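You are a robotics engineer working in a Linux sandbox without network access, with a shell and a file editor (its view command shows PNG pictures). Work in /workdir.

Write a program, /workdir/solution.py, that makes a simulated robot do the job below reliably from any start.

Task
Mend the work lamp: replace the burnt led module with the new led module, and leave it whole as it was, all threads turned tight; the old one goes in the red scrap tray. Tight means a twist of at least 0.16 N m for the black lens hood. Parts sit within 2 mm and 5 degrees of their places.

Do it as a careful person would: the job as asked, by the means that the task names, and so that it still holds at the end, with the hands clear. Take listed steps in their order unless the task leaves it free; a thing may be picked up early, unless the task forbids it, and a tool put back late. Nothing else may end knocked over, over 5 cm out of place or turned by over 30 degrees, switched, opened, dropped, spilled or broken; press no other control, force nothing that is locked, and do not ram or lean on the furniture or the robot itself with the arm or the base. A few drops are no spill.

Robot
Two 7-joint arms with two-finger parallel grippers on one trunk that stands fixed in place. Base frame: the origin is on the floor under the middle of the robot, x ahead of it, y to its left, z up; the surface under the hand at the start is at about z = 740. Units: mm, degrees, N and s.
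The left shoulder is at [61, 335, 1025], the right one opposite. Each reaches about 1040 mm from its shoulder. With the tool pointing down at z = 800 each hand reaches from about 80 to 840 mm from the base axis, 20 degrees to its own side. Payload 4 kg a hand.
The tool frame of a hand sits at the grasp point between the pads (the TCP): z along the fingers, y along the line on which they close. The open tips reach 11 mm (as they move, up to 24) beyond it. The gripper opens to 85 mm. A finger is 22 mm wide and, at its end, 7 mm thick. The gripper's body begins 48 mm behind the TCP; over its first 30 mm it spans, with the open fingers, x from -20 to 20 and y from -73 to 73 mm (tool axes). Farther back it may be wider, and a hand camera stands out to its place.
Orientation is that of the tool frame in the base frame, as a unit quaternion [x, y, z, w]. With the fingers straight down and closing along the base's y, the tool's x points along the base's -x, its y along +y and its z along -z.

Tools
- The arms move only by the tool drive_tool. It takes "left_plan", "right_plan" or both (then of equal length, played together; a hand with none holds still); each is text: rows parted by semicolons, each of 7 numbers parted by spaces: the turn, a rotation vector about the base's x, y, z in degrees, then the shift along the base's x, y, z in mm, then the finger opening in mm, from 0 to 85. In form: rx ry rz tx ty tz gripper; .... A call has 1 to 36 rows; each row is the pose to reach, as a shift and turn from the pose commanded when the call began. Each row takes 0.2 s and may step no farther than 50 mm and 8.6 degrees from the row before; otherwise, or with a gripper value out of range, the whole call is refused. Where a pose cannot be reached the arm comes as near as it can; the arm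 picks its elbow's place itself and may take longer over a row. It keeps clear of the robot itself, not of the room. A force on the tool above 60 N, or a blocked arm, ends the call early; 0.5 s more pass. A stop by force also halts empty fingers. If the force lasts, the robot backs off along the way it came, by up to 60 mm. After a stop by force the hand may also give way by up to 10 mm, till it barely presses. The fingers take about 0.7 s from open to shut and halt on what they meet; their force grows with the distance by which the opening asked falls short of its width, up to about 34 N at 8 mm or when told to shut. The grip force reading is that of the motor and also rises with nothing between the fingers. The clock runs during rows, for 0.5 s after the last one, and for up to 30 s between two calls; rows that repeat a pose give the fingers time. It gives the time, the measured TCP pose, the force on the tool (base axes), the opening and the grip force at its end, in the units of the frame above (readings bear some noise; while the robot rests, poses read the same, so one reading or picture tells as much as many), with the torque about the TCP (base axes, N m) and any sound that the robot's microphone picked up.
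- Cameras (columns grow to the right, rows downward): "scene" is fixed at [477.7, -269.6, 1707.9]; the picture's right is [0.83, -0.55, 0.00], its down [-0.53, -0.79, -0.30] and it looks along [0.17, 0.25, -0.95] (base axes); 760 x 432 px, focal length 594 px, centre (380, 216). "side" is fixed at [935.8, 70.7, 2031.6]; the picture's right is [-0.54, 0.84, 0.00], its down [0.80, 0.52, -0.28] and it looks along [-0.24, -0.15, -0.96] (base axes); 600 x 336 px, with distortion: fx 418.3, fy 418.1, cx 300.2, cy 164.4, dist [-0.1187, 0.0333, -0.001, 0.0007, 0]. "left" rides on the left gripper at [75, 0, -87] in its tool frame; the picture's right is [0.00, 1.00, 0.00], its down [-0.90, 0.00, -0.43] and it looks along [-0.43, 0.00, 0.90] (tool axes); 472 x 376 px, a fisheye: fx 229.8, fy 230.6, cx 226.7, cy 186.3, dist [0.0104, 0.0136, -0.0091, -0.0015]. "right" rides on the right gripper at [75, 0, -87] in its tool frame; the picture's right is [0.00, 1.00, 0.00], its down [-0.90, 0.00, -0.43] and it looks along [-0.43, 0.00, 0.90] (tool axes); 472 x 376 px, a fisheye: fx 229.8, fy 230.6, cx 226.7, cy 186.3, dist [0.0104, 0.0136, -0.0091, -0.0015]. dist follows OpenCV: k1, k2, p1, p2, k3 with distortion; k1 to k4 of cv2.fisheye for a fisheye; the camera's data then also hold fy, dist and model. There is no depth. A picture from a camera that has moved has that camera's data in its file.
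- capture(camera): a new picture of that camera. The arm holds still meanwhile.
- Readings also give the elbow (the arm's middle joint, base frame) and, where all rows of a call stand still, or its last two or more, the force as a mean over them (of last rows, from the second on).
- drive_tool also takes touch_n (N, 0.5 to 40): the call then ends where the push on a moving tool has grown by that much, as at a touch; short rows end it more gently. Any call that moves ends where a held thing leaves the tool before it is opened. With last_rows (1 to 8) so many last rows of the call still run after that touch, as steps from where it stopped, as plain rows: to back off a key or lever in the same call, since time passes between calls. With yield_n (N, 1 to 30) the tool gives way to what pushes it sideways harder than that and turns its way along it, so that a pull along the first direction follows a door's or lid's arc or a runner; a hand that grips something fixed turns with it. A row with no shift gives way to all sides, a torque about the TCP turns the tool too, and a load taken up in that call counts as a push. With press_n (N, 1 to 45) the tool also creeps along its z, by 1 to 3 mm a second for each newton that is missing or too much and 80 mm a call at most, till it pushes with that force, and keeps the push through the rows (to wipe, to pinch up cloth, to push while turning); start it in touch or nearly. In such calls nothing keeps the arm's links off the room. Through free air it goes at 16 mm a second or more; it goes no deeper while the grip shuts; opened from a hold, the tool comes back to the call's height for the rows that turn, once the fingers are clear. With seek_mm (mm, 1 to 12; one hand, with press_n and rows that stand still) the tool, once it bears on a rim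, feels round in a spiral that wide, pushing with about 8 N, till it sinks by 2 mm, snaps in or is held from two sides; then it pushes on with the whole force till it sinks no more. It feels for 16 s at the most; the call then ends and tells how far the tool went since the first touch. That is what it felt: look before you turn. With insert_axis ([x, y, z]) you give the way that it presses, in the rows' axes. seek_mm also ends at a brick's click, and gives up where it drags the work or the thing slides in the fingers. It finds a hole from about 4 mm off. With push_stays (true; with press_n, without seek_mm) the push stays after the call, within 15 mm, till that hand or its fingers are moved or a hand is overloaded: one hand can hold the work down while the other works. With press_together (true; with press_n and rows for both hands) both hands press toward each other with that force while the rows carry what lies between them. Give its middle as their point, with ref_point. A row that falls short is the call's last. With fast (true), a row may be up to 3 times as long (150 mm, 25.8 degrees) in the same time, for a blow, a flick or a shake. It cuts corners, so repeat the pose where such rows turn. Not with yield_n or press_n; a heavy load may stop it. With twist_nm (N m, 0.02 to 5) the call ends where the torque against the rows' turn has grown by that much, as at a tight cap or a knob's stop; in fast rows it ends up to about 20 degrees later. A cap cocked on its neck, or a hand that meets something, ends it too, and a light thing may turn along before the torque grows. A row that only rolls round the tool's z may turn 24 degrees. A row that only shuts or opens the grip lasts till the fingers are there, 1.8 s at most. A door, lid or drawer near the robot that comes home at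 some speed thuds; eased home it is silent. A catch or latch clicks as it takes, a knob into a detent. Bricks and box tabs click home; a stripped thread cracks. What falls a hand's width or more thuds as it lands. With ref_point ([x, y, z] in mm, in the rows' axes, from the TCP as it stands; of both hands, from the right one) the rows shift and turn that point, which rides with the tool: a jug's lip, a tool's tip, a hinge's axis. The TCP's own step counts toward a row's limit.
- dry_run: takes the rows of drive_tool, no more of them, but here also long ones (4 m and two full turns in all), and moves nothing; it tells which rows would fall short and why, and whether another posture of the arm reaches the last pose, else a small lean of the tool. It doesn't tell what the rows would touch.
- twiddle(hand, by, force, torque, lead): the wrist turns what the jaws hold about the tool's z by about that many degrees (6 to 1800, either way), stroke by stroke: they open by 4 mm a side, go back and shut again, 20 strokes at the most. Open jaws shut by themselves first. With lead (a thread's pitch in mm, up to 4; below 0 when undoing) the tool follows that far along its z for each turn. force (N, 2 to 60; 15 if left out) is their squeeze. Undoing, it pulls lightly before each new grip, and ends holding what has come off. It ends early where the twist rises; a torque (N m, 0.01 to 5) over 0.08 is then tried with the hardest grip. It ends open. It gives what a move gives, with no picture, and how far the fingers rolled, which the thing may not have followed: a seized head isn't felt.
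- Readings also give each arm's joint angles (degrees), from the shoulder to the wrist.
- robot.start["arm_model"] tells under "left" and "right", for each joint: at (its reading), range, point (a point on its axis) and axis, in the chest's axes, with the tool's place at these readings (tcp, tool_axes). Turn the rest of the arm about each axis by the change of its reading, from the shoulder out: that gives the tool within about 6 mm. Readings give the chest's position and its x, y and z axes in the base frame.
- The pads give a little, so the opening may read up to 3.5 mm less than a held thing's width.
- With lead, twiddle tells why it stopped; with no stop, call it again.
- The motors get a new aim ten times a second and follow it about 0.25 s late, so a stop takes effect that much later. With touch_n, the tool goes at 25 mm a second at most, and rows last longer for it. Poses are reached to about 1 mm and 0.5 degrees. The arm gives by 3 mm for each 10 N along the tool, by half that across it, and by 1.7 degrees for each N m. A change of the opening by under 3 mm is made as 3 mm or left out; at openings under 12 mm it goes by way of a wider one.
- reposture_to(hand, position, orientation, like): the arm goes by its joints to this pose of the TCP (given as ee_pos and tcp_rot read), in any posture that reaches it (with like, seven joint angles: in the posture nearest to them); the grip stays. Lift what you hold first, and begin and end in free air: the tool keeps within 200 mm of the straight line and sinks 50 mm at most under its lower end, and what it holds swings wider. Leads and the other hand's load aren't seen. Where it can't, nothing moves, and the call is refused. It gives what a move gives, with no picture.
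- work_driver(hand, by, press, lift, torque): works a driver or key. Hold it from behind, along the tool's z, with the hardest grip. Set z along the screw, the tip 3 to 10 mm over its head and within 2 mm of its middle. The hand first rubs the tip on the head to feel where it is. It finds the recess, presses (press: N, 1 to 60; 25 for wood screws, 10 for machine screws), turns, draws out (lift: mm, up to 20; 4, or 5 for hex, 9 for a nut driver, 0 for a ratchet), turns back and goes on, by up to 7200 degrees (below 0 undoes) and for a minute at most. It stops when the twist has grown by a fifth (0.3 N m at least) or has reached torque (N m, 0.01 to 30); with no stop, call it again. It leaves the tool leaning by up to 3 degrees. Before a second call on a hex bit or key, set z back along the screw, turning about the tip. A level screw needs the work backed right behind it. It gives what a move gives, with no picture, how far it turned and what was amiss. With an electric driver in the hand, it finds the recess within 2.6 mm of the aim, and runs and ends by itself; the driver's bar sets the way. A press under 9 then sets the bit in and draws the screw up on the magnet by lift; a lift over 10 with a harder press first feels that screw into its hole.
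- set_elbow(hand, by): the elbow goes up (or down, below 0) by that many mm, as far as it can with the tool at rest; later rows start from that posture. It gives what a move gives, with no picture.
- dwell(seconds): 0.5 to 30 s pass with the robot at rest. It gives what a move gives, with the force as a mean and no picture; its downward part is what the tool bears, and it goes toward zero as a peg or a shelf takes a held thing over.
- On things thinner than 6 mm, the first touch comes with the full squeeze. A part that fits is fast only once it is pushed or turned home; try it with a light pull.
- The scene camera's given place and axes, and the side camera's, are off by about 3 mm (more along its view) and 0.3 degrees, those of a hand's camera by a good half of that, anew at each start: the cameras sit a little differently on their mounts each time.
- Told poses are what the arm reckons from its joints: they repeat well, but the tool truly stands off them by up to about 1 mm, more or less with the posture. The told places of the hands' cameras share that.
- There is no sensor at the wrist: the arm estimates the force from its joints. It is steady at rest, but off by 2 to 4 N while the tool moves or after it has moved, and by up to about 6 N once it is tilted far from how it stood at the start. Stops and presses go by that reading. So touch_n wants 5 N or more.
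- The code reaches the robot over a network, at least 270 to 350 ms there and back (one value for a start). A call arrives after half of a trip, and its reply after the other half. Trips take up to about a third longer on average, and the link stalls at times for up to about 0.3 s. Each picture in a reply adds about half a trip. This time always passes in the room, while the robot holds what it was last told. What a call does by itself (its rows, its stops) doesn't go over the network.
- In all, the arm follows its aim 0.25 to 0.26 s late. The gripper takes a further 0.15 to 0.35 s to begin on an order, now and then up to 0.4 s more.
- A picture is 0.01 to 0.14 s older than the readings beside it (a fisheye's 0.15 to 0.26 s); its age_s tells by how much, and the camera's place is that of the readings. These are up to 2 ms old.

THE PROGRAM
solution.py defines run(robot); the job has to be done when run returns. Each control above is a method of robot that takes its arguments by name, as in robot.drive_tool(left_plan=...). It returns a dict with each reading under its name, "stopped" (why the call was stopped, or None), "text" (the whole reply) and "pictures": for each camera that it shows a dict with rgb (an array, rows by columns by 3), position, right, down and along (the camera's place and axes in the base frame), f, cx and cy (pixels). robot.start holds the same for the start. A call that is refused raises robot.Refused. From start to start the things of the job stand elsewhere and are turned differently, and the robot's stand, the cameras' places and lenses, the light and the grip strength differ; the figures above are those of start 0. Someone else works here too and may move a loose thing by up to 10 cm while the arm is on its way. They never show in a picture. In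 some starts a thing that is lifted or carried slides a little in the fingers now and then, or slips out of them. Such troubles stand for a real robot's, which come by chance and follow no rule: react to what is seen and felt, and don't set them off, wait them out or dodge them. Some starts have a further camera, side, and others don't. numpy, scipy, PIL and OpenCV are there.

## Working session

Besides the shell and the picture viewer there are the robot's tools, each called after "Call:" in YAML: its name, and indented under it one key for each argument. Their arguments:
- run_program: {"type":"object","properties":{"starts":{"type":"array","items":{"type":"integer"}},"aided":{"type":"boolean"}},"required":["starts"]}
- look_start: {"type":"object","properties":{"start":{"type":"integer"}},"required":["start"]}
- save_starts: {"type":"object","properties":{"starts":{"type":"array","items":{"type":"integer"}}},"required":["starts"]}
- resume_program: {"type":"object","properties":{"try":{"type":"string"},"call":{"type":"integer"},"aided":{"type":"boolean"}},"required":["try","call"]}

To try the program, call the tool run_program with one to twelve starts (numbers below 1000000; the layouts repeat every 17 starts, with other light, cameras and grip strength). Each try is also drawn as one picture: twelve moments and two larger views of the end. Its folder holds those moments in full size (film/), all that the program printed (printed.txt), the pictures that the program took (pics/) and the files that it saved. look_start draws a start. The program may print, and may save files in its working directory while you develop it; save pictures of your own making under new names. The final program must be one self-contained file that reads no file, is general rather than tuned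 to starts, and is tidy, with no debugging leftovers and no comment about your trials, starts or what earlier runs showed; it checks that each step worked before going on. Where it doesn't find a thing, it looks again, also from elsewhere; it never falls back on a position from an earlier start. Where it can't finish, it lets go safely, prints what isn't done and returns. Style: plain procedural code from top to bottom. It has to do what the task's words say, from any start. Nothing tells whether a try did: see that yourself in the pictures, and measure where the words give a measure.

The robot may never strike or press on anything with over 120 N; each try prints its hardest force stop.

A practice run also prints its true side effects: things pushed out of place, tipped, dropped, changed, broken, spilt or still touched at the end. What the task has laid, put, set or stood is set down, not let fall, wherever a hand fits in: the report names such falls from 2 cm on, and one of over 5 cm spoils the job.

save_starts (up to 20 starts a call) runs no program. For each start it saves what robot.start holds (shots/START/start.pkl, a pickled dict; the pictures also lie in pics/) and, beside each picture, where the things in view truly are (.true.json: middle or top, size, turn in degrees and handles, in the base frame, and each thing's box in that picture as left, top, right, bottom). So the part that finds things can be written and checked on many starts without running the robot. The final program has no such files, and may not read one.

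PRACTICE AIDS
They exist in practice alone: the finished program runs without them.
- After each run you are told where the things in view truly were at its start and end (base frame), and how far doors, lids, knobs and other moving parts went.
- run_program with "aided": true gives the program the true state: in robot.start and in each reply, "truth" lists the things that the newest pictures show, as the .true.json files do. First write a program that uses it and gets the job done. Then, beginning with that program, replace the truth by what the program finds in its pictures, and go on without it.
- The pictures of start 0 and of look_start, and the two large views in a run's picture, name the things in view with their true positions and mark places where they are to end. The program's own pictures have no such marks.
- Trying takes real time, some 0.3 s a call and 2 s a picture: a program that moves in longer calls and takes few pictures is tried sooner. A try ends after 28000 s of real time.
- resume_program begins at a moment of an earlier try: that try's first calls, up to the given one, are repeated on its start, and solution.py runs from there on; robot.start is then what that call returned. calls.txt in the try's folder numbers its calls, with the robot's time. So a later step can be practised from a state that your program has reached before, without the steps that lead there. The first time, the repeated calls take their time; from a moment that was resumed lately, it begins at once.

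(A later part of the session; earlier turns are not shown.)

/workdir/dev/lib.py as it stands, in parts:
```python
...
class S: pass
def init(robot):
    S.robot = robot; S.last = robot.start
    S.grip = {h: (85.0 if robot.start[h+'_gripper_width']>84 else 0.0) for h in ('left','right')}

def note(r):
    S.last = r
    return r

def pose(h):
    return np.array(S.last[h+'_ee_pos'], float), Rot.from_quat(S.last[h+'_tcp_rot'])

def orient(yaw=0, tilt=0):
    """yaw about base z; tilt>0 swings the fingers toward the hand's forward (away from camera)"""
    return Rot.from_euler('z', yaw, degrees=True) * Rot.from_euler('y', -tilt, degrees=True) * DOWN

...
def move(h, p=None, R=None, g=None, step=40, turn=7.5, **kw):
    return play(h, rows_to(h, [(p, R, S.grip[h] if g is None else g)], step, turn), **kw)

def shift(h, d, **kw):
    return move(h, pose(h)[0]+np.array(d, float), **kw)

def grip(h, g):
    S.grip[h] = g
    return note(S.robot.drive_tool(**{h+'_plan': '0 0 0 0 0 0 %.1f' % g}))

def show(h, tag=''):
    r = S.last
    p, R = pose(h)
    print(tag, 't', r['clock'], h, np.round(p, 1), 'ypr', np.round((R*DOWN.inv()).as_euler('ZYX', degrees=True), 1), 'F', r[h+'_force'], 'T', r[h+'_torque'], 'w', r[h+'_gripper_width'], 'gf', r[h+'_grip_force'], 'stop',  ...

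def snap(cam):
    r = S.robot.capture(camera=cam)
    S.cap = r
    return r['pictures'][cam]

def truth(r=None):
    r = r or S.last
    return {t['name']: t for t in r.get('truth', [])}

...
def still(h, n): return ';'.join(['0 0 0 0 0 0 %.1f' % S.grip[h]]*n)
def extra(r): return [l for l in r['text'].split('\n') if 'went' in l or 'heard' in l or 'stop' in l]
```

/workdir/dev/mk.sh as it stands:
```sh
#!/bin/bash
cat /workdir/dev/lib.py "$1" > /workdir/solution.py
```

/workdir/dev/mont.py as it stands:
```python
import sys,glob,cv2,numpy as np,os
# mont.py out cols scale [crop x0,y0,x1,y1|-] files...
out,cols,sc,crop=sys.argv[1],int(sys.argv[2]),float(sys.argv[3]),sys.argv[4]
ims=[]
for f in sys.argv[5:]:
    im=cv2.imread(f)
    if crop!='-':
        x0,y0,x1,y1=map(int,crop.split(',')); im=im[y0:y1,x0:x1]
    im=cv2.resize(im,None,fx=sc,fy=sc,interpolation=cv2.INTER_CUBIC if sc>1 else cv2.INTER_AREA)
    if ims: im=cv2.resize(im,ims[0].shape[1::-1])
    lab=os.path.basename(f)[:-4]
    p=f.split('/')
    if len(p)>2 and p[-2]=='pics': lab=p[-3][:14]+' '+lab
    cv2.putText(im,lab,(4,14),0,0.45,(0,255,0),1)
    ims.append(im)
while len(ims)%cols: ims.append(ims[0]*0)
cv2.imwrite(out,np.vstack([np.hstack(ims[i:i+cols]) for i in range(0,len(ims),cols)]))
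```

```bash
cd /workdir; cat runs/015_start12/printed.txt | sed "s/'name': 'new led module', //; s/'size': \[20.0, 20.0, 25.0\], //"
```

```text
 t 362.5 left [502.4  48.5 764.1] ypr [90.6 59.5  0.3] F [1.0, 4.3, 0.3] T [-0.18, -0.04, -0.26] w 57.9 gf 30.7 stop None
{'name': 'yellow lamp body', 'centre': [502.0, 0.0, 765.0], 'size': [134.0, 58.0, 50.0], 'yaw': -90.0, 'tilt': 0, 'foot_top_z': [740.0, 790.0]}
TRY (0, 0, 0) t 364.0 right [502.8 -32.8 825.2] ypr [78.  -0.1  0.1] F [0.7, 0.0, 1.1] T [0.01, 0.1, -0.13] w 19.5 gf 30.1 stop None
['the right tool went since the first touch: [0.5, 0.0, -5.6]', 'heard: snap', 'stopped in row 2 (right hand): it sank and bears again, or is held from two sides; the commanded pose is now the measured one']
 t 377.6 right [502.6 -32.7 815.9] ypr [78.2 -0.2  0.3] F [0.3, 1.1, 0.5] T [0.06, 0.11, -0.24] w 19.5 gf 30.9 stop stopped in row 2 (right hand): it sank and bears again, or is held from two sides; the commanded pose is now the measured one
{'centre': [502.0, -34.0, 789.0], 'yaw': -90.0, 'tilt': 1, 'foot_top_z': [776.0, 802.0]} [502.0, 0.0, 765.0]
 t 379.7 right [502.6 -32.6 824.8] ypr [78.3 -0.3  0.2] F [0.4, 1.9, -11.9] T [0.16, 0.06, -0.26] w 19.5 gf 31.0 stop None
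{'centre': [502.0, -34.0, 798.0], 'yaw': -90.0, 'tilt': 1, 'foot_top_z': [785.0, 811.0]}
TRY (2, 0, 0) t 381.2 right [503.6 -32.5 826.2] ypr [78.   0.1  0.2] F [-1.7, 3.5, -12.1] T [0.23, -0.01, -0.06] w 19.5 gf 30.9 stop None
['the right tool went since the first touch: [-4.1, 1.5, -1.3]', 'stopped in row 2 (right hand): it sank and bears again, or is held from two sides; the commanded pose is now the measured one']
 t 391.8 right [501.2 -32.4 814.7] ypr [77.8 -0.1 -1.4] F [1.0, -0.6, -1.2] T [0.17, 0.02, -0.14] w 19.5 gf 30.8 stop stopped in row 2 (right hand): it sank and bears again, or is held from two sides; the commanded pose is now the measured one
{'centre': [501.0, -34.0, 788.0], 'yaw': -90.0, 'tilt': 1, 'foot_top_z': [775.0, 801.0]} [501.0, 0.0, 765.0]
 t 393.9 right [500.4 -32.5 823.9] ypr [77.7  0.  -1.3] F [-0.2, 1.0, -9.4] T [0.26, 0.01, -0.16] w 19.5 gf 31.4 stop None
{'centre': [501.0, -34.0, 797.0], 'yaw': -90.0, 'tilt': 1, 'foot_top_z': [784.0, 810.0]}
TRY (0, 2, 0) t 395.4 right [501.8 -32.  825.5] ypr [78.2 -0.3 -0.2] F [-1.8, 1.0, -10.2] T [0.01, 0.04, -0.09] w 19.5 gf 30.9 stop None
['the right tool went since the first touch: [-3.2, 2.1, -0.5]', 'stopped in row 2 (right hand): it sank and bears again, or is held from two sides; the commanded pose is now the measured one']
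 t 404.7 right [500.4 -31.7 814.6] ypr [78.2  0.2 -1. ] F [-1.3, 0.0, -2.1] T [-0.12, 0.12, -0.13] w 19.5 gf 31.1 stop stopped in row 2 (right hand): it sank and bears again, or is held from two sides; the commanded pose is now the measured one
{'centre': [501.0, -33.0, 788.0], 'yaw': -90.0, 'tilt': 1, 'foot_top_z': [775.0, 801.0]} [500.0, 1.0, 765.0]
 t 406.8 right [500.2 -31.1 823.8] ypr [78.2  0.2 -0.9] F [0.6, 1.0, -9.4] T [0.16, 0.15, -0.3] w 19.5 gf 30.3 stop None
{'centre': [500.0, -32.0, 797.0], 'yaw': -90.0, 'tilt': 1, 'foot_top_z': [785.0, 810.0]}
TRY (0, 0, 4) t 408.3 right [502.2 -32.4 825.5] ypr [81.2 -0.3 -0.2] F [0.1, 3.3, -9.4] T [0.13, 0.25, -0.43] w 19.5 gf 30.9 stop None
['the right tool went since the first touch: [-4.5, 2.3, -1.3]']
 t 426.5 right [499.4 -31.6 813.7] ypr [85.3  0.5 -0.8] F [-1.3, -6.3, 9.4] T [-0.05, -0.18, -0.24] w 20.0 gf 30.6 stop None
{'centre': [500.0, -33.0, 788.0], 'yaw': -88.0, 'tilt': 0, 'foot_top_z': [775.0, 801.0]} [500.0, 1.0, 765.0]
 t 428.6 right [498.9 -31.5 816.8] ypr [85.4  0.7 -0.9] F [2.5, -1.9, -6.3] T [-0.07, 0.05, -0.25] w 20.0 gf 30.1 stop None
{'centre': [499.0, -33.0, 791.0], 'yaw': -88.0, 'tilt': 1, 'foot_top_z': [779.0, 804.0]}
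TRY (0, 0, -7) t 430.3 right [499.1 -29.9 824.3] ypr [72.3 -0.1  0.3] F [1.6, 0.7, -10.6] T [-0.1, 0.18, 0.26] w 19.5 gf 30.8 stop None
['the right tool went since the first touch: [-0.9, 1.2, -3.4]', 'stopped in row 2 (right hand): it sank and bears again, or is held from two sides; the commanded pose is now the measured one']
 t 439.1 right [499.2 -30.2 813.9] ypr [69.5 -0.2 -0.1] F [0.5, -0.7, -1.8] T [-0.03, 0.06, 0.01] w 20.0 gf 30.5 stop stopped in row 2 (right hand): it sank and bears again, or is held from two sides; the commanded pose is now the measured one
{'centre': [499.0, -32.0, 788.0], 'yaw': -92.0, 'tilt': 1, 'foot_top_z': [776.0, 801.0]} [499.0, 1.0, 765.0]
 t 441.1 right [498.6 -30.4 822.7] ypr [69.6 -0.2  0. ] F [-0.4, 0.6, -10.7] T [0.26, 0.01, -0.02] w 20.0 gf 30.9 stop None
{'centre': [498.0, -32.0, 797.0], 'yaw': -92.0, 'tilt': 1, 'foot_top_z': [784.0, 810.0]}
TRY (-1.5, -1.5, 3) t 442.8 right [500.3 -33.3 825.6] ypr [80.3 -0.5  0. ] F [-1.1, 6.8, -11.9] T [-0.21, 0.19, -0.42] w 19.5 gf 31.0 stop None
['the right tool went since the first touch: [-4.2, 3.2, -1.6]']
 t 460.6 right [498.1 -31.6 813.3] ypr [84.6  0.4 -0.8] F [-1.4, -2.5, 6.9] T [0.17, 0.25, -0.31] w 19.5 gf 30.7 stop None
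{'centre': [498.0, -33.0, 788.0], 'yaw': -89.0, 'tilt': 0, 'foot_top_z': [776.0, 801.0]} [499.0, 1.0, 765.0]
 t 462.7 right [497.6 -32.  815.2] ypr [84.7  0.8 -0.8] F [4.6, 0.1, -8.0] T [0.12, 0.07, -0.23] w 19.5 gf 30.1 stop None
{'centre': [498.0, -34.0, 790.0], 'yaw': -89.0, 'tilt': 0, 'foot_top_z': [777.0, 803.0]}
TRY (2.5, 2.5, 0) t 464.3 right [501.5 -29.  824.8] ypr [78.9  0.1  1. ] F [-1.6, 2.5, -8.1] T [-0.07, 0.13, 0.05] w 19.5 gf 30.9 stop None
['the right tool went since the first touch: [-4.6, 0.9, -0.9]', 'stopped in row 2 (right hand): it sank and bears again, or is held from two sides; the commanded pose is now the measured one']
 t 475.6 right [499.1 -30.5 813.2] ypr [76.4  0.4  0. ] F [0.1, 0.1, -1.8] T [0.03, 0.03, -0.03] w 19.5 gf 30.7 stop stopped in row 2 (right hand): it sank and bears again, or is held from two sides; the commanded pose is now the measured one
{'centre': [498.0, -32.0, 788.0], 'yaw': -92.0, 'tilt': 1, 'foot_top_z': [776.0, 801.0]} [499.0, 2.0, 765.0]
 t 477.7 right [498.  -30.6 821.4] ypr [76.4  0.4  0. ] F [1.5, 2.2, -10.4] T [-0.08, 0.12, -0.04] w 19.5 gf 30.7 stop None
{'centre': [498.0, -32.0, 797.0], 'yaw': -92.0, 'tilt': 1, 'foot_top_z': [784.0, 809.0]}
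```

```bash
cd /workdir; sed -n 183,190p runs/015_start12/calls.txt; cat > dev/e11.py <<'E'
def run(robot):
    init(robot); S.grip['right'] = 0; S.grip['left'] = 0
    for dx, dy, dr in ((0, 0, -9), (0, 0, 6), (2.5, 2.5, 0), (0, 0, -4),  (2, 0, 0), (0, 2, 0),  (-1.5, -1.5, 3), ):
        move('right', [502.5+dx, -33.0+dy, 826], orient(78+dr)); show('right', 'TRY %s' % ((dx, dy, dr),))
        r = note(robot.drive_tool(right_plan=still('right', 2), press_n=5, seek_mm=4)); print(extra(r)); show('right'); snap('left'); T = truth(S.cap); print(T.get('new led module'), T.get('yellow lamp body')['centre'])
        if 'snap' in r['text']: break
        shift('right', [0, 0, 12], step=3); show('right'); snap('left'); T = truth(S.cap); print(T.get('new led module'))
E
dev/mk.sh dev/e11.py
```

```text
183 358.1 s drive_tool
184 359.3 s drive_tool
185 360.4 s drive_tool
186 362.5 s drive_tool
187 362.8 s capture
188 364.0 s drive_tool
189 377.6 s drive_tool
190 378.0 s capture
```

Call:
resume_program:
  try: "015_start12"
  call: 186
  aided: true

```text
start 12: the program ran to its end; ended at 480 s after 35 calls; force stops 0; side effects: hl body is still touched; hl module is still touched; picture: runs/016_start12/film.png
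truly, at the start (base frame, mm): yellow lamp body middle [501.0, -2.0, 765.0], turned -91.0 degrees; reflector middle [500.0, -36.0, 797.0], turned -91.0 degrees; lens middle [500.0, -36.0, 818.0], turned -91.0 degrees; new led module middle [480.0, -205.0, 750.0], turned -57.0 degrees; black lens hood middle [500.0, -36.0, 801.0], turned -91.0 degrees; burnt led module middle [500.0, -36.0, 788.0], turned -91.0 degrees; scrap tray top [624.0, 236.0, 744.0], turned -115.0 degrees; red scrap tray middle [624.0, 236.0, 754.0], turned -115.0 degrees; work lamp leaflet middle [779.0, -95.0, 873.0], turned -78.0 degrees
truly, at the end (base frame, mm): yellow lamp body middle [498.0, -4.0, 765.0], turned -90.0 degrees; reflector middle [399.0, -290.0, 755.0], turned -91.0 degrees; lens middle [399.0, -290.0, 776.0], turned -91.0 degrees; new led module middle [498.0, -42.0, 805.0], turned -87.0 degrees; black lens hood middle [401.0, -159.0, 758.0], turned 90.0 degrees; burnt led module middle [623.0, 253.0, 754.0], turned 1.0 degrees; scrap tray top [624.0, 236.0, 744.0], turned -115.0 degrees; red scrap tray middle [624.0, 236.0, 754.0], turned -115.0 degrees; work lamp leaflet middle [779.0, -95.0, 873.0], turned -78.0 degrees
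, 1.7] T [-0.36, -0.04, -0.06] w 19.5 gf 31.1 stop None
{'name': 'new led module', 'centre': [505.0, -37.0, 795.0], 'size': [20.0, 20.0, 25.0], 'yaw': -88.0, 'tilt': 24, 'foot_top_z': [779.0, 812.0]} [499.0, -1.0, 765.0]
 t 446.5 right [503.  -32.6 826.6] ypr [78.2  0.4  0.3] F [0.6, 0.3, -3.0] T [0.11, 0.29, -0.22] w 19.5 gf 30.4 stop None
{'name': 'new led module', 'centre': [502.0, -36.0, 805.0], 'size': [20.0, 20.0, 25.0], 'yaw': -89.0, 'tilt': 25, 'foot_top_z': [788.0, 821.0]}
TRY (0, 2, 0) t 448.0 right [502.5 -31.1 826.9] ypr [77.7 -0.1 -0.4] F [1.3, 0.7, -2.1] T [0.07, 0.12, -0.1] w 19.5 gf 30.8 stop None
['the right tool went since the first touch: [-1.6, 2.4, -2.9]', 'stopped in row 2 (right hand): it sank and bears again, or is held from two sides; the commanded pose is now the measured one']
 t 464.0 right [501.  -28.7 814.6] ypr [76.9 -1.3  0.3] F [0.5, 2.5, 0.5] T [-0.46, 0.14, -0.13] w 19.5 gf 30.5 stop stopped in row 2 (right hand): it sank and bears again, or is held from two sides; the commanded pose is now the measured one
{'name': 'new led module', 'centre': [500.0, -32.0, 794.0], 'size': [20.0, 20.0, 25.0], 'yaw': -89.0, 'tilt': 30, 'foot_top_z': [777.0, 810.0]} [499.0, -4.0, 765.0]
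 t 466.1 right [500.5 -27.1 826.5] ypr [77.1 -1.3  0.3] F [1.0, 0.7, -1.2] T [-0.07, 0.19, -0.3] w 19.5 gf 30.9 stop None
{'name': 'new led module', 'centre': [500.0, -31.0, 805.0], 'size': [20.0, 20.0, 25.0], 'yaw': -89.0, 'tilt': 30, 'foot_top_z': [789.0, 822.0]}
TRY (-1.5, -1.5, 3) t 467.5 right [501.8 -35.7 825.4] ypr [81.   0.3  0.3] F [0.9, 2.2, 0.2] T [-0.32, 0.16, -0.23] w 19.5 gf 31.2 stop None
['the right tool went since the first touch: [-2.9, -3.1, -1.4]', 'stopped in row 2 (right hand): it sank and bears again, or is held from two sides; the commanded pose is now the measured one']
 t 477.7 right [499.  -38.4 814.1] ypr [80.2 -0.3 -0.4] F [1.9, 2.6, 0.8] T [-0.16, 0.18, -0.02] w 19.5 gf 30.9 stop stopped in row 2 (right hand): it sank and bears again, or is held from two sides; the commanded pose is now the measured one
{'name': 'new led module', 'centre': [498.0, -42.0, 794.0], 'size': [20.0, 20.0, 25.0], 'yaw': -87.0, 'tilt': 30, 'foot_top_z': [777.0, 810.0]} [497.0, -4.0, 765.0]
 t 479.8 right [498.8 -37.8 826.4] ypr [80.2 -0.3 -0.4] F [1.0, 1.1, -0.1] T [-0.16, 0.05, -0.13] w 19.5 gf 31.0 stop None
{'name': 'new led module', 'centre': [498.0, -42.0, 805.0], 'size': [20.0, 20.0, 25.0], 'yaw': -87.0, 'tilt': 30, 'foot_top_z': [789.0, 822.0]}
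```

```bash
cd /workdir; cat runs/016_start12/printed.txt | sed "s/'name': 'new led module', //; s/'size': \[20.0, 20.0, 25.0\], //"
```

```text
TRY (0, 0, -9) t 363.7 right [503.  -32.6 825.9] ypr [68.9  0.   0.2] F [0.8, -0.7, 2.0] T [0.19, 0.01, 0.0] w 19.5 gf 30.7 stop None
['the right tool went since the first touch: [-3.2, -1.2, -0.9]', 'stopped in row 2 (right hand): it sank and bears again, or is held from two sides; the commanded pose is now the measured one']
 t 372.1 right [499.9 -33.7 820.4] ypr [72.9 -0.2 -0.7] F [1.5, 1.3, 0.7] T [0.22, 0.23, -0.08] w 19.5 gf 31.0 stop stopped in row 2 (right hand): it sank and bears again, or is held from two sides; the commanded pose is now the measured one
{'centre': [500.0, -35.0, 794.0], 'yaw': -94.0, 'tilt': 0, 'foot_top_z': [781.0, 806.0]} [500.0, 0.0, 765.0]
 t 374.2 right [500.  -34.  832.4] ypr [72.8 -0.2 -0.7] F [1.6, 1.2, 0.0] T [-0.1, 0.08, -0.18] w 19.5 gf 30.8 stop None
{'centre': [500.0, -35.0, 806.0], 'yaw': -95.0, 'tilt': 0, 'foot_top_z': [793.0, 818.0]}
TRY (0, 0, 6) t 375.9 right [502.6 -33.  825.5] ypr [84.1 -0.  -0.2] F [0.3, 0.8, 0.8] T [-0.01, -0.04, -0.07] w 19.5 gf 30.4 stop None
['the right tool went since the first touch: [-1.2, -2.3, -2.4]', 'stopped in row 2 (right hand): it sank and bears again, or is held from two sides; the commanded pose is now the measured one']
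 t 384.2 right [500.3 -35.2 820.1] ypr [79.7 -0.6 -0. ] F [1.1, 0.8, -0.7] T [-0.11, 0.27, -0.3] w 19.5 gf 31.2 stop stopped in row 2 (right hand): it sank and bears again, or is held from two sides; the commanded pose is now the measured one
{'centre': [501.0, -36.0, 793.0], 'yaw': -89.0, 'tilt': 1, 'foot_top_z': [781.0, 806.0]} [501.0, -1.0, 765.0]
 t 386.3 right [500.5 -33.7 832. ] ypr [79.9 -0.7 -0.1] F [1.1, -0.4, -0.5] T [0.01, 0.03, -0.12] w 19.5 gf 30.9 stop None
{'centre': [500.0, -35.0, 805.0], 'yaw': -89.0, 'tilt': 1, 'foot_top_z': [792.0, 818.0]}
TRY (2.5, 2.5, 0) t 387.8 right [505.6 -31.  825.7] ypr [78.1  0.1  0.1] F [1.6, 0.0, 0.8] T [0.01, 0.21, -0.19] w 19.5 gf 30.8 stop None
['the right tool went since the first touch: [-4.2, -0.6, -2.9]', 'stopped in row 2 (right hand): it sank and bears again, or is held from two sides; the commanded pose is now the measured one']
 t 402.6 right [501.8 -31.9 818.4] ypr [78.7 -1.   0.1] F [2.3, 2.5, 0.6] T [-0.16, 0.27, -0.08] w 19.5 gf 30.2 stop stopped in row 2 (right hand): it sank and bears again, or is held from two sides; the commanded pose is now the measured one
{'centre': [501.0, -34.0, 792.0], 'yaw': -90.0, 'tilt': 11, 'foot_top_z': [777.0, 807.0]} [501.0, -1.0, 765.0]
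 t 404.6 right [501.7 -31.2 830.6] ypr [78.7 -1.1  0.1] F [0.5, -0.9, -1.5] T [0.11, 0.2, -0.23] w 19.5 gf 31.2 stop None
{'centre': [501.0, -33.0, 804.0], 'yaw': -90.0, 'tilt': 11, 'foot_top_z': [789.0, 819.0]}
TRY (0, 0, -4) t 406.4 right [502.7 -33.7 825.8] ypr [73.7  0.  -0.3] F [0.6, 0.0, 0.0] T [0.11, -0.06, -0.13] w 19.5 gf 30.8 stop None
['the right tool went since the first touch: [-4.5, -7.5, -3.8]', 'stopped in row 2 (right hand): it sank and bears again, or is held from two sides; the commanded pose is now the measured one']
 t 422.9 right [498.3 -41.  817.8] ypr [75.  -0.1 -1.1] F [2.4, 1.5, 2.2] T [0.0, 0.27, -0.36] w 19.5 gf 30.1 stop stopped in row 2 (right hand): it sank and bears again, or is held from two sides; the commanded pose is now the measured one
{'centre': [498.0, -43.0, 793.0], 'yaw': -93.0, 'tilt': 15, 'foot_top_z': [778.0, 808.0]} [499.0, -2.0, 765.0]
 t 425.0 right [498.4 -41.2 829.8] ypr [75.  -0.2 -1. ] F [1.4, 0.7, -0.4] T [-0.09, 0.12, -0.35] w 19.5 gf 30.5 stop None
{'centre': [498.0, -44.0, 805.0], 'yaw': -93.0, 'tilt': 15, 'foot_top_z': [790.0, 820.0]}
TRY (2, 0, 0) t 426.5 right [504.9 -32.8 825.9] ypr [77.8  0.1  0.2] F [-0.2, 1.2, 1.1] T [-0.22, -0.09, -0.07] w 19.5 gf 30.1 stop None
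['the right tool went since the first touch: [0.7, -1.0, -2.8]']
 t 444.5 right [505.8 -33.6 817.3] ypr [79.1 -0.1 -0.2] F [3.1, 0.8, 1.7] T [-0.36, -0.04, -0.06] w 19.5 gf 31.1 stop None
{'centre': [505.0, -37.0, 795.0], 'yaw': -88.0, 'tilt': 24, 'foot_top_z': [779.0, 812.0]} [499.0, -1.0, 765.0]
 t 446.5 right [503.  -32.6 826.6] ypr [78.2  0.4  0.3] F [0.6, 0.3, -3.0] T [0.11, 0.29, -0.22] w 19.5 gf 30.4 stop None
{'centre': [502.0, -36.0, 805.0], 'yaw': -89.0, 'tilt': 25, 'foot_top_z': [788.0, 821.0]}
TRY (0, 2, 0) t 448.0 right [502.5 -31.1 826.9] ypr [77.7 -0.1 -0.4] F [1.3, 0.7, -2.1] T [0.07, 0.12, -0.1] w 19.5 gf 30.8 stop None
['the right tool went since the first touch: [-1.6, 2.4, -2.9]', 'stopped in row 2 (right hand): it sank and bears again, or is held from two sides; the commanded pose is now the measured one']
 t 464.0 right [501.  -28.7 814.6] ypr [76.9 -1.3  0.3] F [0.5, 2.5, 0.5] T [-0.46, 0.14, -0.13] w 19.5 gf 30.5 stop stopped in row 2 (right hand): it sank and bears again, or is held from two sides; the commanded pose is now the measured one
{'centre': [500.0, -32.0, 794.0], 'yaw': -89.0, 'tilt': 30, 'foot_top_z': [777.0, 810.0]} [499.0, -4.0, 765.0]
 t 466.1 right [500.5 -27.1 826.5] ypr [77.1 -1.3  0.3] F [1.0, 0.7, -1.2] T [-0.07, 0.19, -0.3] w 19.5 gf 30.9 stop None
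{'centre': [500.0, -31.0, 805.0], 'yaw': -89.0, 'tilt': 30, 'foot_top_z': [789.0, 822.0]}
TRY (-1.5, -1.5, 3) t 467.5 right [501.8 -35.7 825.4] ypr [81.   0.3  0.3] F [0.9, 2.2, 0.2] T [-0.32, 0.16, -0.23] w 19.5 gf 31.2 stop None
['the right tool went since the first touch: [-2.9, -3.1, -1.4]', 'stopped in row 2 (right hand): it sank and bears again, or is held from two sides; the commanded pose is now the measured one']
 t 477.7 right [499.  -38.4 814.1] ypr [80.2 -0.3 -0.4] F [1.9, 2.6, 0.8] T [-0.16, 0.18, -0.02] w 19.5 gf 30.9 stop stopped in row 2 (right hand): it sank and bears again, or is held from two sides; the commanded pose is now the measured one
{'centre': [498.0, -42.0, 794.0], 'yaw': -87.0, 'tilt': 30, 'foot_top_z': [777.0, 810.0]} [497.0, -4.0, 765.0]
 t 479.8 right [498.8 -37.8 826.4] ypr [80.2 -0.3 -0.4] F [1.0, 1.1, -0.1] T [-0.16, 0.05, -0.13] w 19.5 gf 31.0 stop None
{'centre': [498.0, -42.0, 805.0], 'yaw': -87.0, 'tilt': 30, 'foot_top_z': [789.0, 822.0]}
```

```bash
cd /workdir; cat > dev/e12.py <<'E'
def run(robot):
    init(robot); S.grip['right'] = 0; S.grip['left'] = 0
    np.set_printoptions(precision=2, suppress=True)
    note(robot.dwell(seconds=2)); p0 = pose('right')[0]; c = np.zeros(3)
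    rng = np.random.default_rng(0)
    steps = [(0.3, 0, 0), (0.3, 0, 0), (0.3, 0, 0), (-0.3, 0, 0), (-0.3, 0, 0), (0, .5, 0), (0, .5, 0), (0, -.5, 0), (0, 0, -5), (0, 0, -5), (0, 0, -5), (0, 0, 15), (20, 0, 0), (-20, 0, 0), (0, 20, 0), (0, -20, 0), (0, 0, 20), (0, 0, -20), (1, 1, 0), (-1, -1, 0)]
    for d in steps:
        c += d
        note(robot.drive_tool(right_plan='0 0 0 %f %f %f 0' % d)); a = pose('right')[0]-p0-c; ra = np.degrees((pose('right')[1]*orient(78).inv()).as_rotvec())
        note(robot.dwell(seconds=.5)); b = pose('right')[0]-p0-c
        note(robot.dwell(seconds=2)); e = pose('right')[0]-p0-c;  re = np.degrees((pose('right')[1]*orient(78).inv()).as_rotvec())
        print(d, a, b, e, ra, re)
E
dev/mk.sh dev/e12.py
```

```text
(no output)
```

Call:
resume_program:
  try: "015_start12"
  call: 186
  aided: true

```text
start 12: the program ran to its end; ended at 469 s after 61 calls; force stops 0; side effects: hl body is still touched; hl module is still touched; picture: runs/017_start12/film.png
truly, at the start (base frame, mm): yellow lamp body middle [501.0, -2.0, 765.0], turned -91.0 degrees; reflector middle [500.0, -36.0, 797.0], turned -91.0 degrees; lens middle [500.0, -36.0, 818.0], turned -91.0 degrees; new led module middle [480.0, -205.0, 750.0], turned -57.0 degrees; black lens hood middle [500.0, -36.0, 801.0], turned -91.0 degrees; burnt led module middle [500.0, -36.0, 788.0], turned -91.0 degrees; scrap tray top [624.0, 236.0, 744.0], turned -115.0 degrees; red scrap tray middle [624.0, 236.0, 754.0], turned -115.0 degrees; work lamp leaflet middle [779.0, -95.0, 873.0], turned -78.0 degrees
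truly, at the end (base frame, mm): yellow lamp body middle [502.0, 0.0, 765.0], turned -90.0 degrees; reflector middle [399.0, -290.0, 755.0], turned -91.0 degrees; lens middle [399.0, -290.0, 776.0], turned -91.0 degrees; new led module middle [503.0, -34.0, 833.0], turned -90.0 degrees; black lens hood middle [401.0, -159.0, 758.0], turned 90.0 degrees; burnt led module middle [623.0, 253.0, 754.0], turned 1.0 degrees; scrap tray top [624.0, 236.0, 744.0], turned -115.0 degrees; red scrap tray middle [624.0, 236.0, 754.0], turned -115.0 degrees; work lamp leaflet middle [779.0, -95.0, 873.0], turned -78.0 degrees
(0.3, 0, 0) [-0.2  0.1  0. ] [-0.2  0.   0. ] [-0.3  0.   0. ] [ 0.09  0.07 -0.02] [ 0.09  0.07 -0.02]
(0.3, 0, 0) [ 0.2 -0.1  0. ] [-0.  -0.1  0. ] [-0.  -0.1 -0.1] [ 0.09  0.07 -0.02] [ 0.09  0.07 -0.02]
(0.3, 0, 0) [-0.3 -0.1 -0.1] [-0.2 -0.1 -0.1] [-0.3 -0.1 -0.1] [ 0.09  0.07 -0.02] [ 0.09  0.07 -0.02]
(-0.3, 0, 0) [-0.  -0.1 -0.1] [ 0.1 -0.1 -0.1] [-0.  -0.1  0. ] [ 0.09  0.07 -0.02] [ 0.09  0.07 -0.02]
(-0.3, 0, 0) [-0.5  0.4  0. ] [-0.4  0.4  0. ] [-0.3  0.4  0. ] [ 0.09  0.07 -0.02] [ 0.09  0.07 -0.02]
(0, 0.5, 0) [-0.4 -0.1  0. ] [-0.3 -0.1  0. ] [-0.3 -0.1  0. ] [ 0.09  0.07 -0.02] [ 0.09  0.07 -0.02]
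(0, 0.5, 0) [ 0.2  0.1 -0.2] [ 0.3  0.2 -0.1] [0.1 0.1 0. ] [ 0.09  0.07 -0.02] [ 0.09  0.07 -0.02]
(0, -0.5, 0) [ 0.3  0.6 -0.1] [ 0.1  0.6 -0.1] [ 0.3  0.7 -0.1] [ 0.09  0.07 -0.02] [ 0.09  0.07 -0.02]
(0, 0, -5) [ 0.   0.4 -0.8] [-0.1  0.5 -0.7] [-0.2  0.5 -0.8] [ 0.09  0.07 -0.02] [ 0.09  0.07 -0.02]
(0, 0, -5) [ 0.3  0.7 -0.8] [ 0.3  0.7 -0.4] [ 0.3  0.7 -0.5] [ 0.09  0.07 -0.02] [ 0.09  0.07 -0.02]
(0, 0, -5) [ 0.1 -0.1 -0.5] [-0.2  0.4 -0.4] [ 0.1  0.4 -0.4] [ 0.09  0.07 -0.02] [ 0.09  0.07 -0.02]
(0, 0, 15) [-0.4  0.  -0.2] [-0.2  0.1 -0.6] [-0.2  0.1 -0.5] [ 0.09  0.07 -0.02] [ 0.09  0.07 -0.02]
(20, 0, 0) [-0.1  0.6 -0.5] [ 0.2  0.4 -0.6] [ 0.2  0.3 -0.7] [-0.06  0.25 -0.02] [-0.22  0.27 -0.09]
(-20, 0, 0) [-0.2  0.4 -0.4] [-0.2  0.4 -0.6] [-0.1  0.5 -0.6] [-0.22  0.27 -0.09] [-0.22  0.27 -0.09]
(0, 20, 0) [ 0.5  0.4 -0.5] [ 0.   0.4 -0.2] [ 0.   0.4 -0.2] [-0.22  0.27 -0.09] [-0.22  0.27 -0.02]
(0, -20, 0) [-0.2  0.5 -0.1] [-0.1  0.3 -0.3] [-0.1  0.3 -0.2] [-0.06  0.25 -0.02] [-0.22  0.27 -0.09]
(0, 0, 20) [-0.1  0.6 -0.7] [ 0.2  0.5 -1. ] [ 0.1  0.4 -1. ] [-0.22  0.27 -0.02] [-0.22  0.27 -0.02]
(0, 0, -20) [ 0.6 -0.2 -0.6] [ 0.5  0.  -0.3] [ 0.5  0.  -0.3] [-0.22  0.27 -0.09] [-0.22  0.27 -0.02]
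(1, 1, 0) [-0.1  0.1 -0.6] [-0.3 -0.1 -0.5] [-0.2 -0.1 -0.5] [-0.22  0.27 -0.02] [-0.22  0.27 -0.02]
(-1, -1, 0) [ 0.5 -0.3 -0.4] [ 0.5 -0.1 -0.4] [ 0.6 -0.1 -0.4] [-0.22  0.27 -0.09] [-0.22  0.27 -0.02]
```

```bash
cd /workdir; cat runs/017_start12/printed.txt
```

```text
(0.3, 0, 0) [-0.2  0.1  0. ] [-0.2  0.   0. ] [-0.3  0.   0. ] [ 0.09  0.07 -0.02] [ 0.09  0.07 -0.02]
(0.3, 0, 0) [ 0.2 -0.1  0. ] [-0.  -0.1  0. ] [-0.  -0.1 -0.1] [ 0.09  0.07 -0.02] [ 0.09  0.07 -0.02]
(0.3, 0, 0) [-0.3 -0.1 -0.1] [-0.2 -0.1 -0.1] [-0.3 -0.1 -0.1] [ 0.09  0.07 -0.02] [ 0.09  0.07 -0.02]
(-0.3, 0, 0) [-0.  -0.1 -0.1] [ 0.1 -0.1 -0.1] [-0.  -0.1  0. ] [ 0.09  0.07 -0.02] [ 0.09  0.07 -0.02]
(-0.3, 0, 0) [-0.5  0.4  0. ] [-0.4  0.4  0. ] [-0.3  0.4  0. ] [ 0.09  0.07 -0.02] [ 0.09  0.07 -0.02]
(0, 0.5, 0) [-0.4 -0.1  0. ] [-0.3 -0.1  0. ] [-0.3 -0.1  0. ] [ 0.09  0.07 -0.02] [ 0.09  0.07 -0.02]
(0, 0.5, 0) [ 0.2  0.1 -0.2] [ 0.3  0.2 -0.1] [0.1 0.1 0. ] [ 0.09  0.07 -0.02] [ 0.09  0.07 -0.02]
(0, -0.5, 0) [ 0.3  0.6 -0.1] [ 0.1  0.6 -0.1] [ 0.3  0.7 -0.1] [ 0.09  0.07 -0.02] [ 0.09  0.07 -0.02]
(0, 0, -5) [ 0.   0.4 -0.8] [-0.1  0.5 -0.7] [-0.2  0.5 -0.8] [ 0.09  0.07 -0.02] [ 0.09  0.07 -0.02]
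(0, 0, -5) [ 0.3  0.7 -0.8] [ 0.3  0.7 -0.4] [ 0.3  0.7 -0.5] [ 0.09  0.07 -0.02] [ 0.09  0.07 -0.02]
(0, 0, -5) [ 0.1 -0.1 -0.5] [-0.2  0.4 -0.4] [ 0.1  0.4 -0.4] [ 0.09  0.07 -0.02] [ 0.09  0.07 -0.02]
(0, 0, 15) [-0.4  0.  -0.2] [-0.2  0.1 -0.6] [-0.2  0.1 -0.5] [ 0.09  0.07 -0.02] [ 0.09  0.07 -0.02]
(20, 0, 0) [-0.1  0.6 -0.5] [ 0.2  0.4 -0.6] [ 0.2  0.3 -0.7] [-0.06  0.25 -0.02] [-0.22  0.27 -0.09]
(-20, 0, 0) [-0.2  0.4 -0.4] [-0.2  0.4 -0.6] [-0.1  0.5 -0.6] [-0.22  0.27 -0.09] [-0.22  0.27 -0.09]
(0, 20, 0) [ 0.5  0.4 -0.5] [ 0.   0.4 -0.2] [ 0.   0.4 -0.2] [-0.22  0.27 -0.09] [-0.22  0.27 -0.02]
(0, -20, 0) [-0.2  0.5 -0.1] [-0.1  0.3 -0.3] [-0.1  0.3 -0.2] [-0.06  0.25 -0.02] [-0.22  0.27 -0.09]
(0, 0, 20) [-0.1  0.6 -0.7] [ 0.2  0.5 -1. ] [ 0.1  0.4 -1. ] [-0.22  0.27 -0.02] [-0.22  0.27 -0.02]
(0, 0, -20) [ 0.6 -0.2 -0.6] [ 0.5  0.  -0.3] [ 0.5  0.  -0.3] [-0.22  0.27 -0.09] [-0.22  0.27 -0.02]
(1, 1, 0) [-0.1  0.1 -0.6] [-0.3 -0.1 -0.5] [-0.2 -0.1 -0.5] [-0.22  0.27 -0.02] [-0.22  0.27 -0.02]
(-1, -1, 0) [ 0.5 -0.3 -0.4] [ 0.5 -0.1 -0.4] [ 0.6 -0.1 -0.4] [-0.22  0.27 -0.09] [-0.22  0.27 -0.02]
```

```bash
cd /workdir; cat > dev/e13.py <<'E'
def tr(*names):
    snap('left'); T = truth(S.cap); print('   ', [(n[:9], T[n]['centre'], T[n]['yaw'], T[n]['tilt']) for n in names if n in T])
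def run(robot):
    init(robot); S.grip['right'] = 0; S.grip['left'] = 0
    grip('right', 28); shift('right', [0, 0, 25]); grip('right', 0); show('right')
    move('right', [502.5, -33, 828], orient(78))
    r = note(robot.drive_tool(right_plan=still('right', 8), press_n=40)); print(extra(r)); show('right'); tr('new led module')
    shift('right', [0, 0, 70]); move('right', [399, -290, 870], orient(90), g=60); snap('right')
    move('right', [399, -290, 810], orient(90), g=60); snap('right')
    move('right', [399, -290, 776], orient(90), g=60); snap('right'); grip('right', 38); show('right'); snap('right')
    shift('right', [0, 0, 100]); move('right', [503.7, -32.3, 876], orient(90)); snap('right'); move('right', [503.7, -32.3, 830], orient(90)); snap('right'); tr('reflector', 'lens')
    r = note(robot.drive_tool(right_plan=still('right', 2), press_n=8, seek_mm=3)); print(extra(r)); show('right'); tr('reflector', 'lens')
    grip('right', 60); shift('right', [0, 0, 60]); snap('right'); tr('reflector', 'lens')
    move('right', [401, -159, 870], orient(90), g=80); snap('right')
    move('right', [401, -159, 810], orient(90)); snap('right')
    move('right', [401, -159, 767], orient(90)); snap('right'); grip('right', 0); show('right'); snap('right')
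    shift('right', [0, 0, 110]); move('right', [503.7, -32.3, 877], orient(90)); snap('right'); move('right', [503.7, -32.3, 824], orient(90), step=10, touch_n=8); show('right'); snap('right'); tr('reflector', 'lens', 'black lens hood')
    r = note(robot.drive_tool(right_plan=still('right', 2), press_n=8, seek_mm=3)); print(extra(r)); show('right'); tr('reflector', 'lens', 'black lens hood')
    for k in range(2):
        r = note(robot.twiddle(hand='right', by=900, force=40, lead=2, torque=0.3)); print(r['text'][-700:]); show('right'); tr('reflector', 'lens', 'black lens hood', 'yellow lamp body')
E
dev/mk.sh dev/e13.py
```

```text
(no output)
```

Call:
resume_program:
  try: "015_start12"
  call: 189
  aided: true

```text
start 12: the program ran to its end; ended at 549 s after 47 calls; force stops 0; side effects: hl body is still touched; picture: runs/018_start12/film.png
truly, at the start (base frame, mm): yellow lamp body middle [501.0, -2.0, 765.0], turned -91.0 degrees; reflector middle [500.0, -36.0, 797.0], turned -91.0 degrees; lens middle [500.0, -36.0, 818.0], turned -91.0 degrees; new led module middle [480.0, -205.0, 750.0], turned -57.0 degrees; black lens hood middle [500.0, -36.0, 801.0], turned -91.0 degrees; burnt led module middle [500.0, -36.0, 788.0], turned -91.0 degrees; scrap tray top [624.0, 236.0, 744.0], turned -115.0 degrees; red scrap tray middle [624.0, 236.0, 754.0], turned -115.0 degrees; work lamp leaflet middle [779.0, -95.0, 873.0], turned -78.0 degrees
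truly, at the end (base frame, mm): yellow lamp body middle [500.0, 0.0, 765.0], turned -91.0 degrees; reflector middle [501.0, -34.0, 797.0], turned -91.0 degrees; lens middle [500.0, -34.0, 819.0], turned -90.0 degrees; new led module middle [500.0, -34.0, 788.0], turned -91.0 degrees; black lens hood middle [500.0, -34.0, 801.0], turned 89.0 degrees; burnt led module middle [623.0, 253.0, 754.0], turned 1.0 degrees; scrap tray top [624.0, 236.0, 744.0], turned -115.0 degrees; red scrap tray middle [624.0, 236.0, 754.0], turned -115.0 degrees; work lamp leaflet middle [779.0, -95.0, 873.0], turned -78.0 degrees
se is now the measured one']
 t 443.1 right [500.8 -34.  814. ] ypr [89.7 -0.2  0.2] F [1.2, 1.5, 1.6] T [0.01, 0.07, -0.14] w 57.9 gf 30.4 stop stopped in row 2 (right hand): it sank and bears again, or is held from two sides; the commanded pose is now the measured one
    [('reflector', [501.0, -34.0, 797.0], -91.0, 0), ('lens', [501.0, -34.0, 819.0], -90.0, 0), ('black len', [501.0, -34.0, 805.0], 90.0, 0)]
6, 1.8, 1.1]
left_mean force: [-0.42, 2.05, 0.92]
left_torque: [0.04, 0.03, -0.27]
left_gripper_width: 57.9
left_grip_force: 29.5
left_joint angles: [-24.7, 71.9, -41.2, 104.2, -49.4, 26.7, 144.2]
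left_elbow: [419.2, 503.0, 1159.0]
right_ee_pos: [500.6, -33.4, 811.3]
right_tcp_rot: [-0.174, 0.985, -0.001, 0.003]
right_force: [0.8, -0.4, -0.7]
right_mean force: [0.71, -0.63, -0.52]
right_torque: [0.19, 0.03, -0.02]
right_gripper_width: 72.0
right_grip_force: 0.1
right_joint angles: [57.7, 49.5, 42.1, 88.2, -37.4, 56.8, -164.7]
right_elbow: [237.9, -60.9, 1295.1]
chest position: [0.1, -0.0, 1025.0]
chest axes: [[1.0, 0.0, 0.0], [0.0, 1.0, 0.0], [0.0, 0.0, 1.0]]
fingers rolled: 790.0
strokes: 5
 t 506.5 right [500.6 -33.4 811.3] ypr [20.  -0.3 -0.2] F [0.8, -0.4, -0.7] T [0.19, 0.03, -0.02] w 72.0 gf 0.1 stop None
    [('reflector', [501.0, -34.0, 797.0], -91.0, 0), ('lens', [500.0, -34.0, 819.0], -90.0, 0), ('black len', [500.0, -34.0, 802.0], 20.0, 0), ('yellow la', [501.0, 0.0, 765.0], -90.0, 0)]
rque: [0.03, 0.13, -0.61]
left_gripper_width: 57.9
left_grip_force: 30.5
left_joint angles: [-24.7, 72.0, -41.3, 104.2, -49.3, 26.7, 144.2]
left_elbow: [419.2, 503.0, 1159.0]
right_ee_pos: [499.6, -33.5, 811.5]
right_tcp_rot: [0.944, -0.329, 0.0, 0.003]
right_force: [-0.5, 0.3, 1.1]
right_mean force: [-0.81, 0.17, 1.35]
right_torque: [0.13, -0.11, -0.13]
right_gripper_width: 72.3
right_grip_force: 0.1
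right_joint angles: [40.7, 44.4, 11.5, 86.8, -10.2, 50.1, -64.3]
right_elbow: [286.9, -142.1, 1324.8]
chest position: [0.1, -0.0, 1025.0]
chest axes: [[1.0, 0.0, 0.0], [0.0, 1.0, 0.0], [0.0, 0.0, 1.0]]
fingers rolled: 270.0
strokes: 4
stopped: the twist at the wrist rose to the torque asked for
 t 548.8 right [499.6 -33.5 811.5] ypr [1.416e+02 1.000e-01 3.000e-01] F [-0.5, 0.3, 1.1] T [0.13, -0.11, -0.13] w 72.3 gf 0.1 stop the twist at the wrist rose to the torque asked for
    [('reflector', [501.0, -34.0, 797.0], -91.0, 0), ('lens', [500.0, -34.0, 819.0], -90.0, 0), ('black len', [500.0, -34.0, 801.0], 89.0, 0), ('yellow la', [500.0, 0.0, 765.0], -91.0, 0)]
```

```bash
cd /workdir; cat runs/018_start12/printed.txt; python dev/mont.py dev/m.png 5 .8 - $(ls runs/018_start12/pics/*.png)
```

```text
 t 381.8 right [502.8 -32.7 841.3] ypr [78.2 -0.2  0.3] F [1.2, -0.1, -0.6] T [0.12, 0.07, -0.16] w 0.0 gf 25.3 stop None
[]
 t 385.3 right [503.2 -33.  824.3] ypr [78.2 -0.4 -0.2] F [-10.7, -6.8, 38.7] T [-0.24, 0.45, -0.02] w 0.0 gf 20.7 stop None
    [('new led m', [503.0, -33.0, 788.0], -90.0, 0)]
 t 395.1 right [ 399.3 -290.3  777.1] ypr [90.3 -0.1 -0.2] F [-0.2, -0.1, 2.6] T [0.12, 0.01, 0.02] w 44.0 gf 18.3 stop None
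    [('reflector', [504.0, -32.0, 808.0], -91.0, 1), ('lens', [504.0, -32.0, 830.0], -91.0, 1)]
['the right tool went since the first touch: [-3.0, -1.5, -8.7]', 'stopped in row 2 (right hand): it sank and bears again, or is held from two sides; the commanded pose is now the measured one']
 t 409.7 right [500.8 -34.3 819.1] ypr [89.8 -0.8 -0.2] F [1.8, -0.8, 0.8] T [0.23, 0.22, 0.02] w 44.0 gf 18.2 stop stopped in row 2 (right hand): it sank and bears again, or is held from two sides; the commanded pose is now the measured one
    [('reflector', [501.0, -33.0, 797.0], -92.0, 0), ('lens', [501.0, -33.0, 819.0], -91.0, 0)]
    [('reflector', [502.0, -33.0, 797.0], -91.0, 0), ('lens', [502.0, -33.0, 819.0], -91.0, 0)]
 t 422.4 right [ 401.2 -158.9  767.4] ypr [90.1  0.2  0.1] F [0.9, 0.8, 1.0] T [0.18, 0.06, -0.07] w 57.9 gf 30.9 stop None
 t 429.6 right [503.6 -32.6 823.2] ypr [90.   0.1 -0.1] F [2.4, 1.2, 0.5] T [0.04, 0.43, -0.29] w 57.9 gf 30.2 stop None
    [('reflector', [502.0, -32.0, 797.0], -91.0, 0), ('lens', [502.0, -32.0, 819.0], -91.0, 0), ('black len', [503.0, -33.0, 815.0], 90.0, 0)]
['the right tool went since the first touch: [-3.1, -1.9, -3.3]', 'stopped in row 2 (right hand): it sank and bears again, or is held from two sides; the commanded pose is now the measured one']
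 t 443.1 right [500.8 -34.  814. ] ypr [89.7 -0.2  0.2] F [1.2, 1.5, 1.6] T [0.01, 0.07, -0.14] w 57.9 gf 30.4 stop stopped in row 2 (right hand): it sank and bears again, or is held from two sides; the commanded pose is now the measured one
    [('reflector', [501.0, -34.0, 797.0], -91.0, 0), ('lens', [501.0, -34.0, 819.0], -90.0, 0), ('black len', [501.0, -34.0, 805.0], 90.0, 0)]
6, 1.8, 1.1]
left_mean force: [-0.42, 2.05, 0.92]
left_torque: [0.04, 0.03, -0.27]
left_gripper_width: 57.9
left_grip_force: 29.5
left_joint angles: [-24.7, 71.9, -41.2, 104.2, -49.4, 26.7, 144.2]
left_elbow: [419.2, 503.0, 1159.0]
right_ee_pos: [500.6, -33.4, 811.3]
right_tcp_rot: [-0.174, 0.985, -0.001, 0.003]
right_force: [0.8, -0.4, -0.7]
right_mean force: [0.71, -0.63, -0.52]
right_torque: [0.19, 0.03, -0.02]
right_gripper_width: 72.0
right_grip_force: 0.1
right_joint angles: [57.7, 49.5, 42.1, 88.2, -37.4, 56.8, -164.7]
right_elbow: [237.9, -60.9, 1295.1]
chest position: [0.1, -0.0, 1025.0]
chest axes: [[1.0, 0.0, 0.0], [0.0, 1.0, 0.0], [0.0, 0.0, 1.0]]
fingers rolled: 790.0
strokes: 5
 t 506.5 right [500.6 -33.4 811.3] ypr [20.  -0.3 -0.2] F [0.8, -0.4, -0.7] T [0.19, 0.03, -0.02] w 72.0 gf 0.1 stop None
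    [('reflector', [501.0, -34.0, 797.0], -91.0, 0), ('lens', [500.0, -34.0, 819.0], -90.0, 0), ('black len', [500.0, -34.0, 802.0], 20.0, 0), ('yellow la', [501.0, 0.0, 765.0], -90.0, 0)]
rque: [0.03, 0.13, -0.61]
left_gripper_width: 57.9
left_grip_force: 30.5
left_joint angles: [-24.7, 72.0, -41.3, 104.2, -49.3, 26.7, 144.2]
left_elbow: [419.2, 503.0, 1159.0]
right_ee_pos: [499.6, -33.5, 811.5]
right_tcp_rot: [0.944, -0.329, 0.0, 0.003]
right_force: [-0.5, 0.3, 1.1]
right_mean force: [-0.81, 0.17, 1.35]
right_torque: [0.13, -0.11, -0.13]
right_gripper_width: 72.3
right_grip_force: 0.1
right_joint angles: [40.7, 44.4, 11.5, 86.8, -10.2, 50.1, -64.3]
right_elbow: [286.9, -142.1, 1324.8]
chest position: [0.1, -0.0, 1025.0]
chest axes: [[1.0, 0.0, 0.0], [0.0, 1.0, 0.0], [0.0, 0.0, 1.0]]
fingers rolled: 270.0
strokes: 4
stopped: the twist at the wrist rose to the torque asked for
 t 548.8 right [499.6 -33.5 811.5] ypr [1.416e+02 1.000e-01 3.000e-01] F [-0.5, 0.3, 1.1] T [0.13, -0.11, -0.13] w 72.3 gf 0.1 stop the twist at the wrist rose to the torque asked for
    [('reflector', [501.0, -34.0, 797.0], -91.0, 0), ('lens', [500.0, -34.0, 819.0], -90.0, 0), ('black len', [500.0, -34.0, 801.0], 89.0, 0), ('yellow la', [500.0, 0.0, 765.0], -91.0, 0)]
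```

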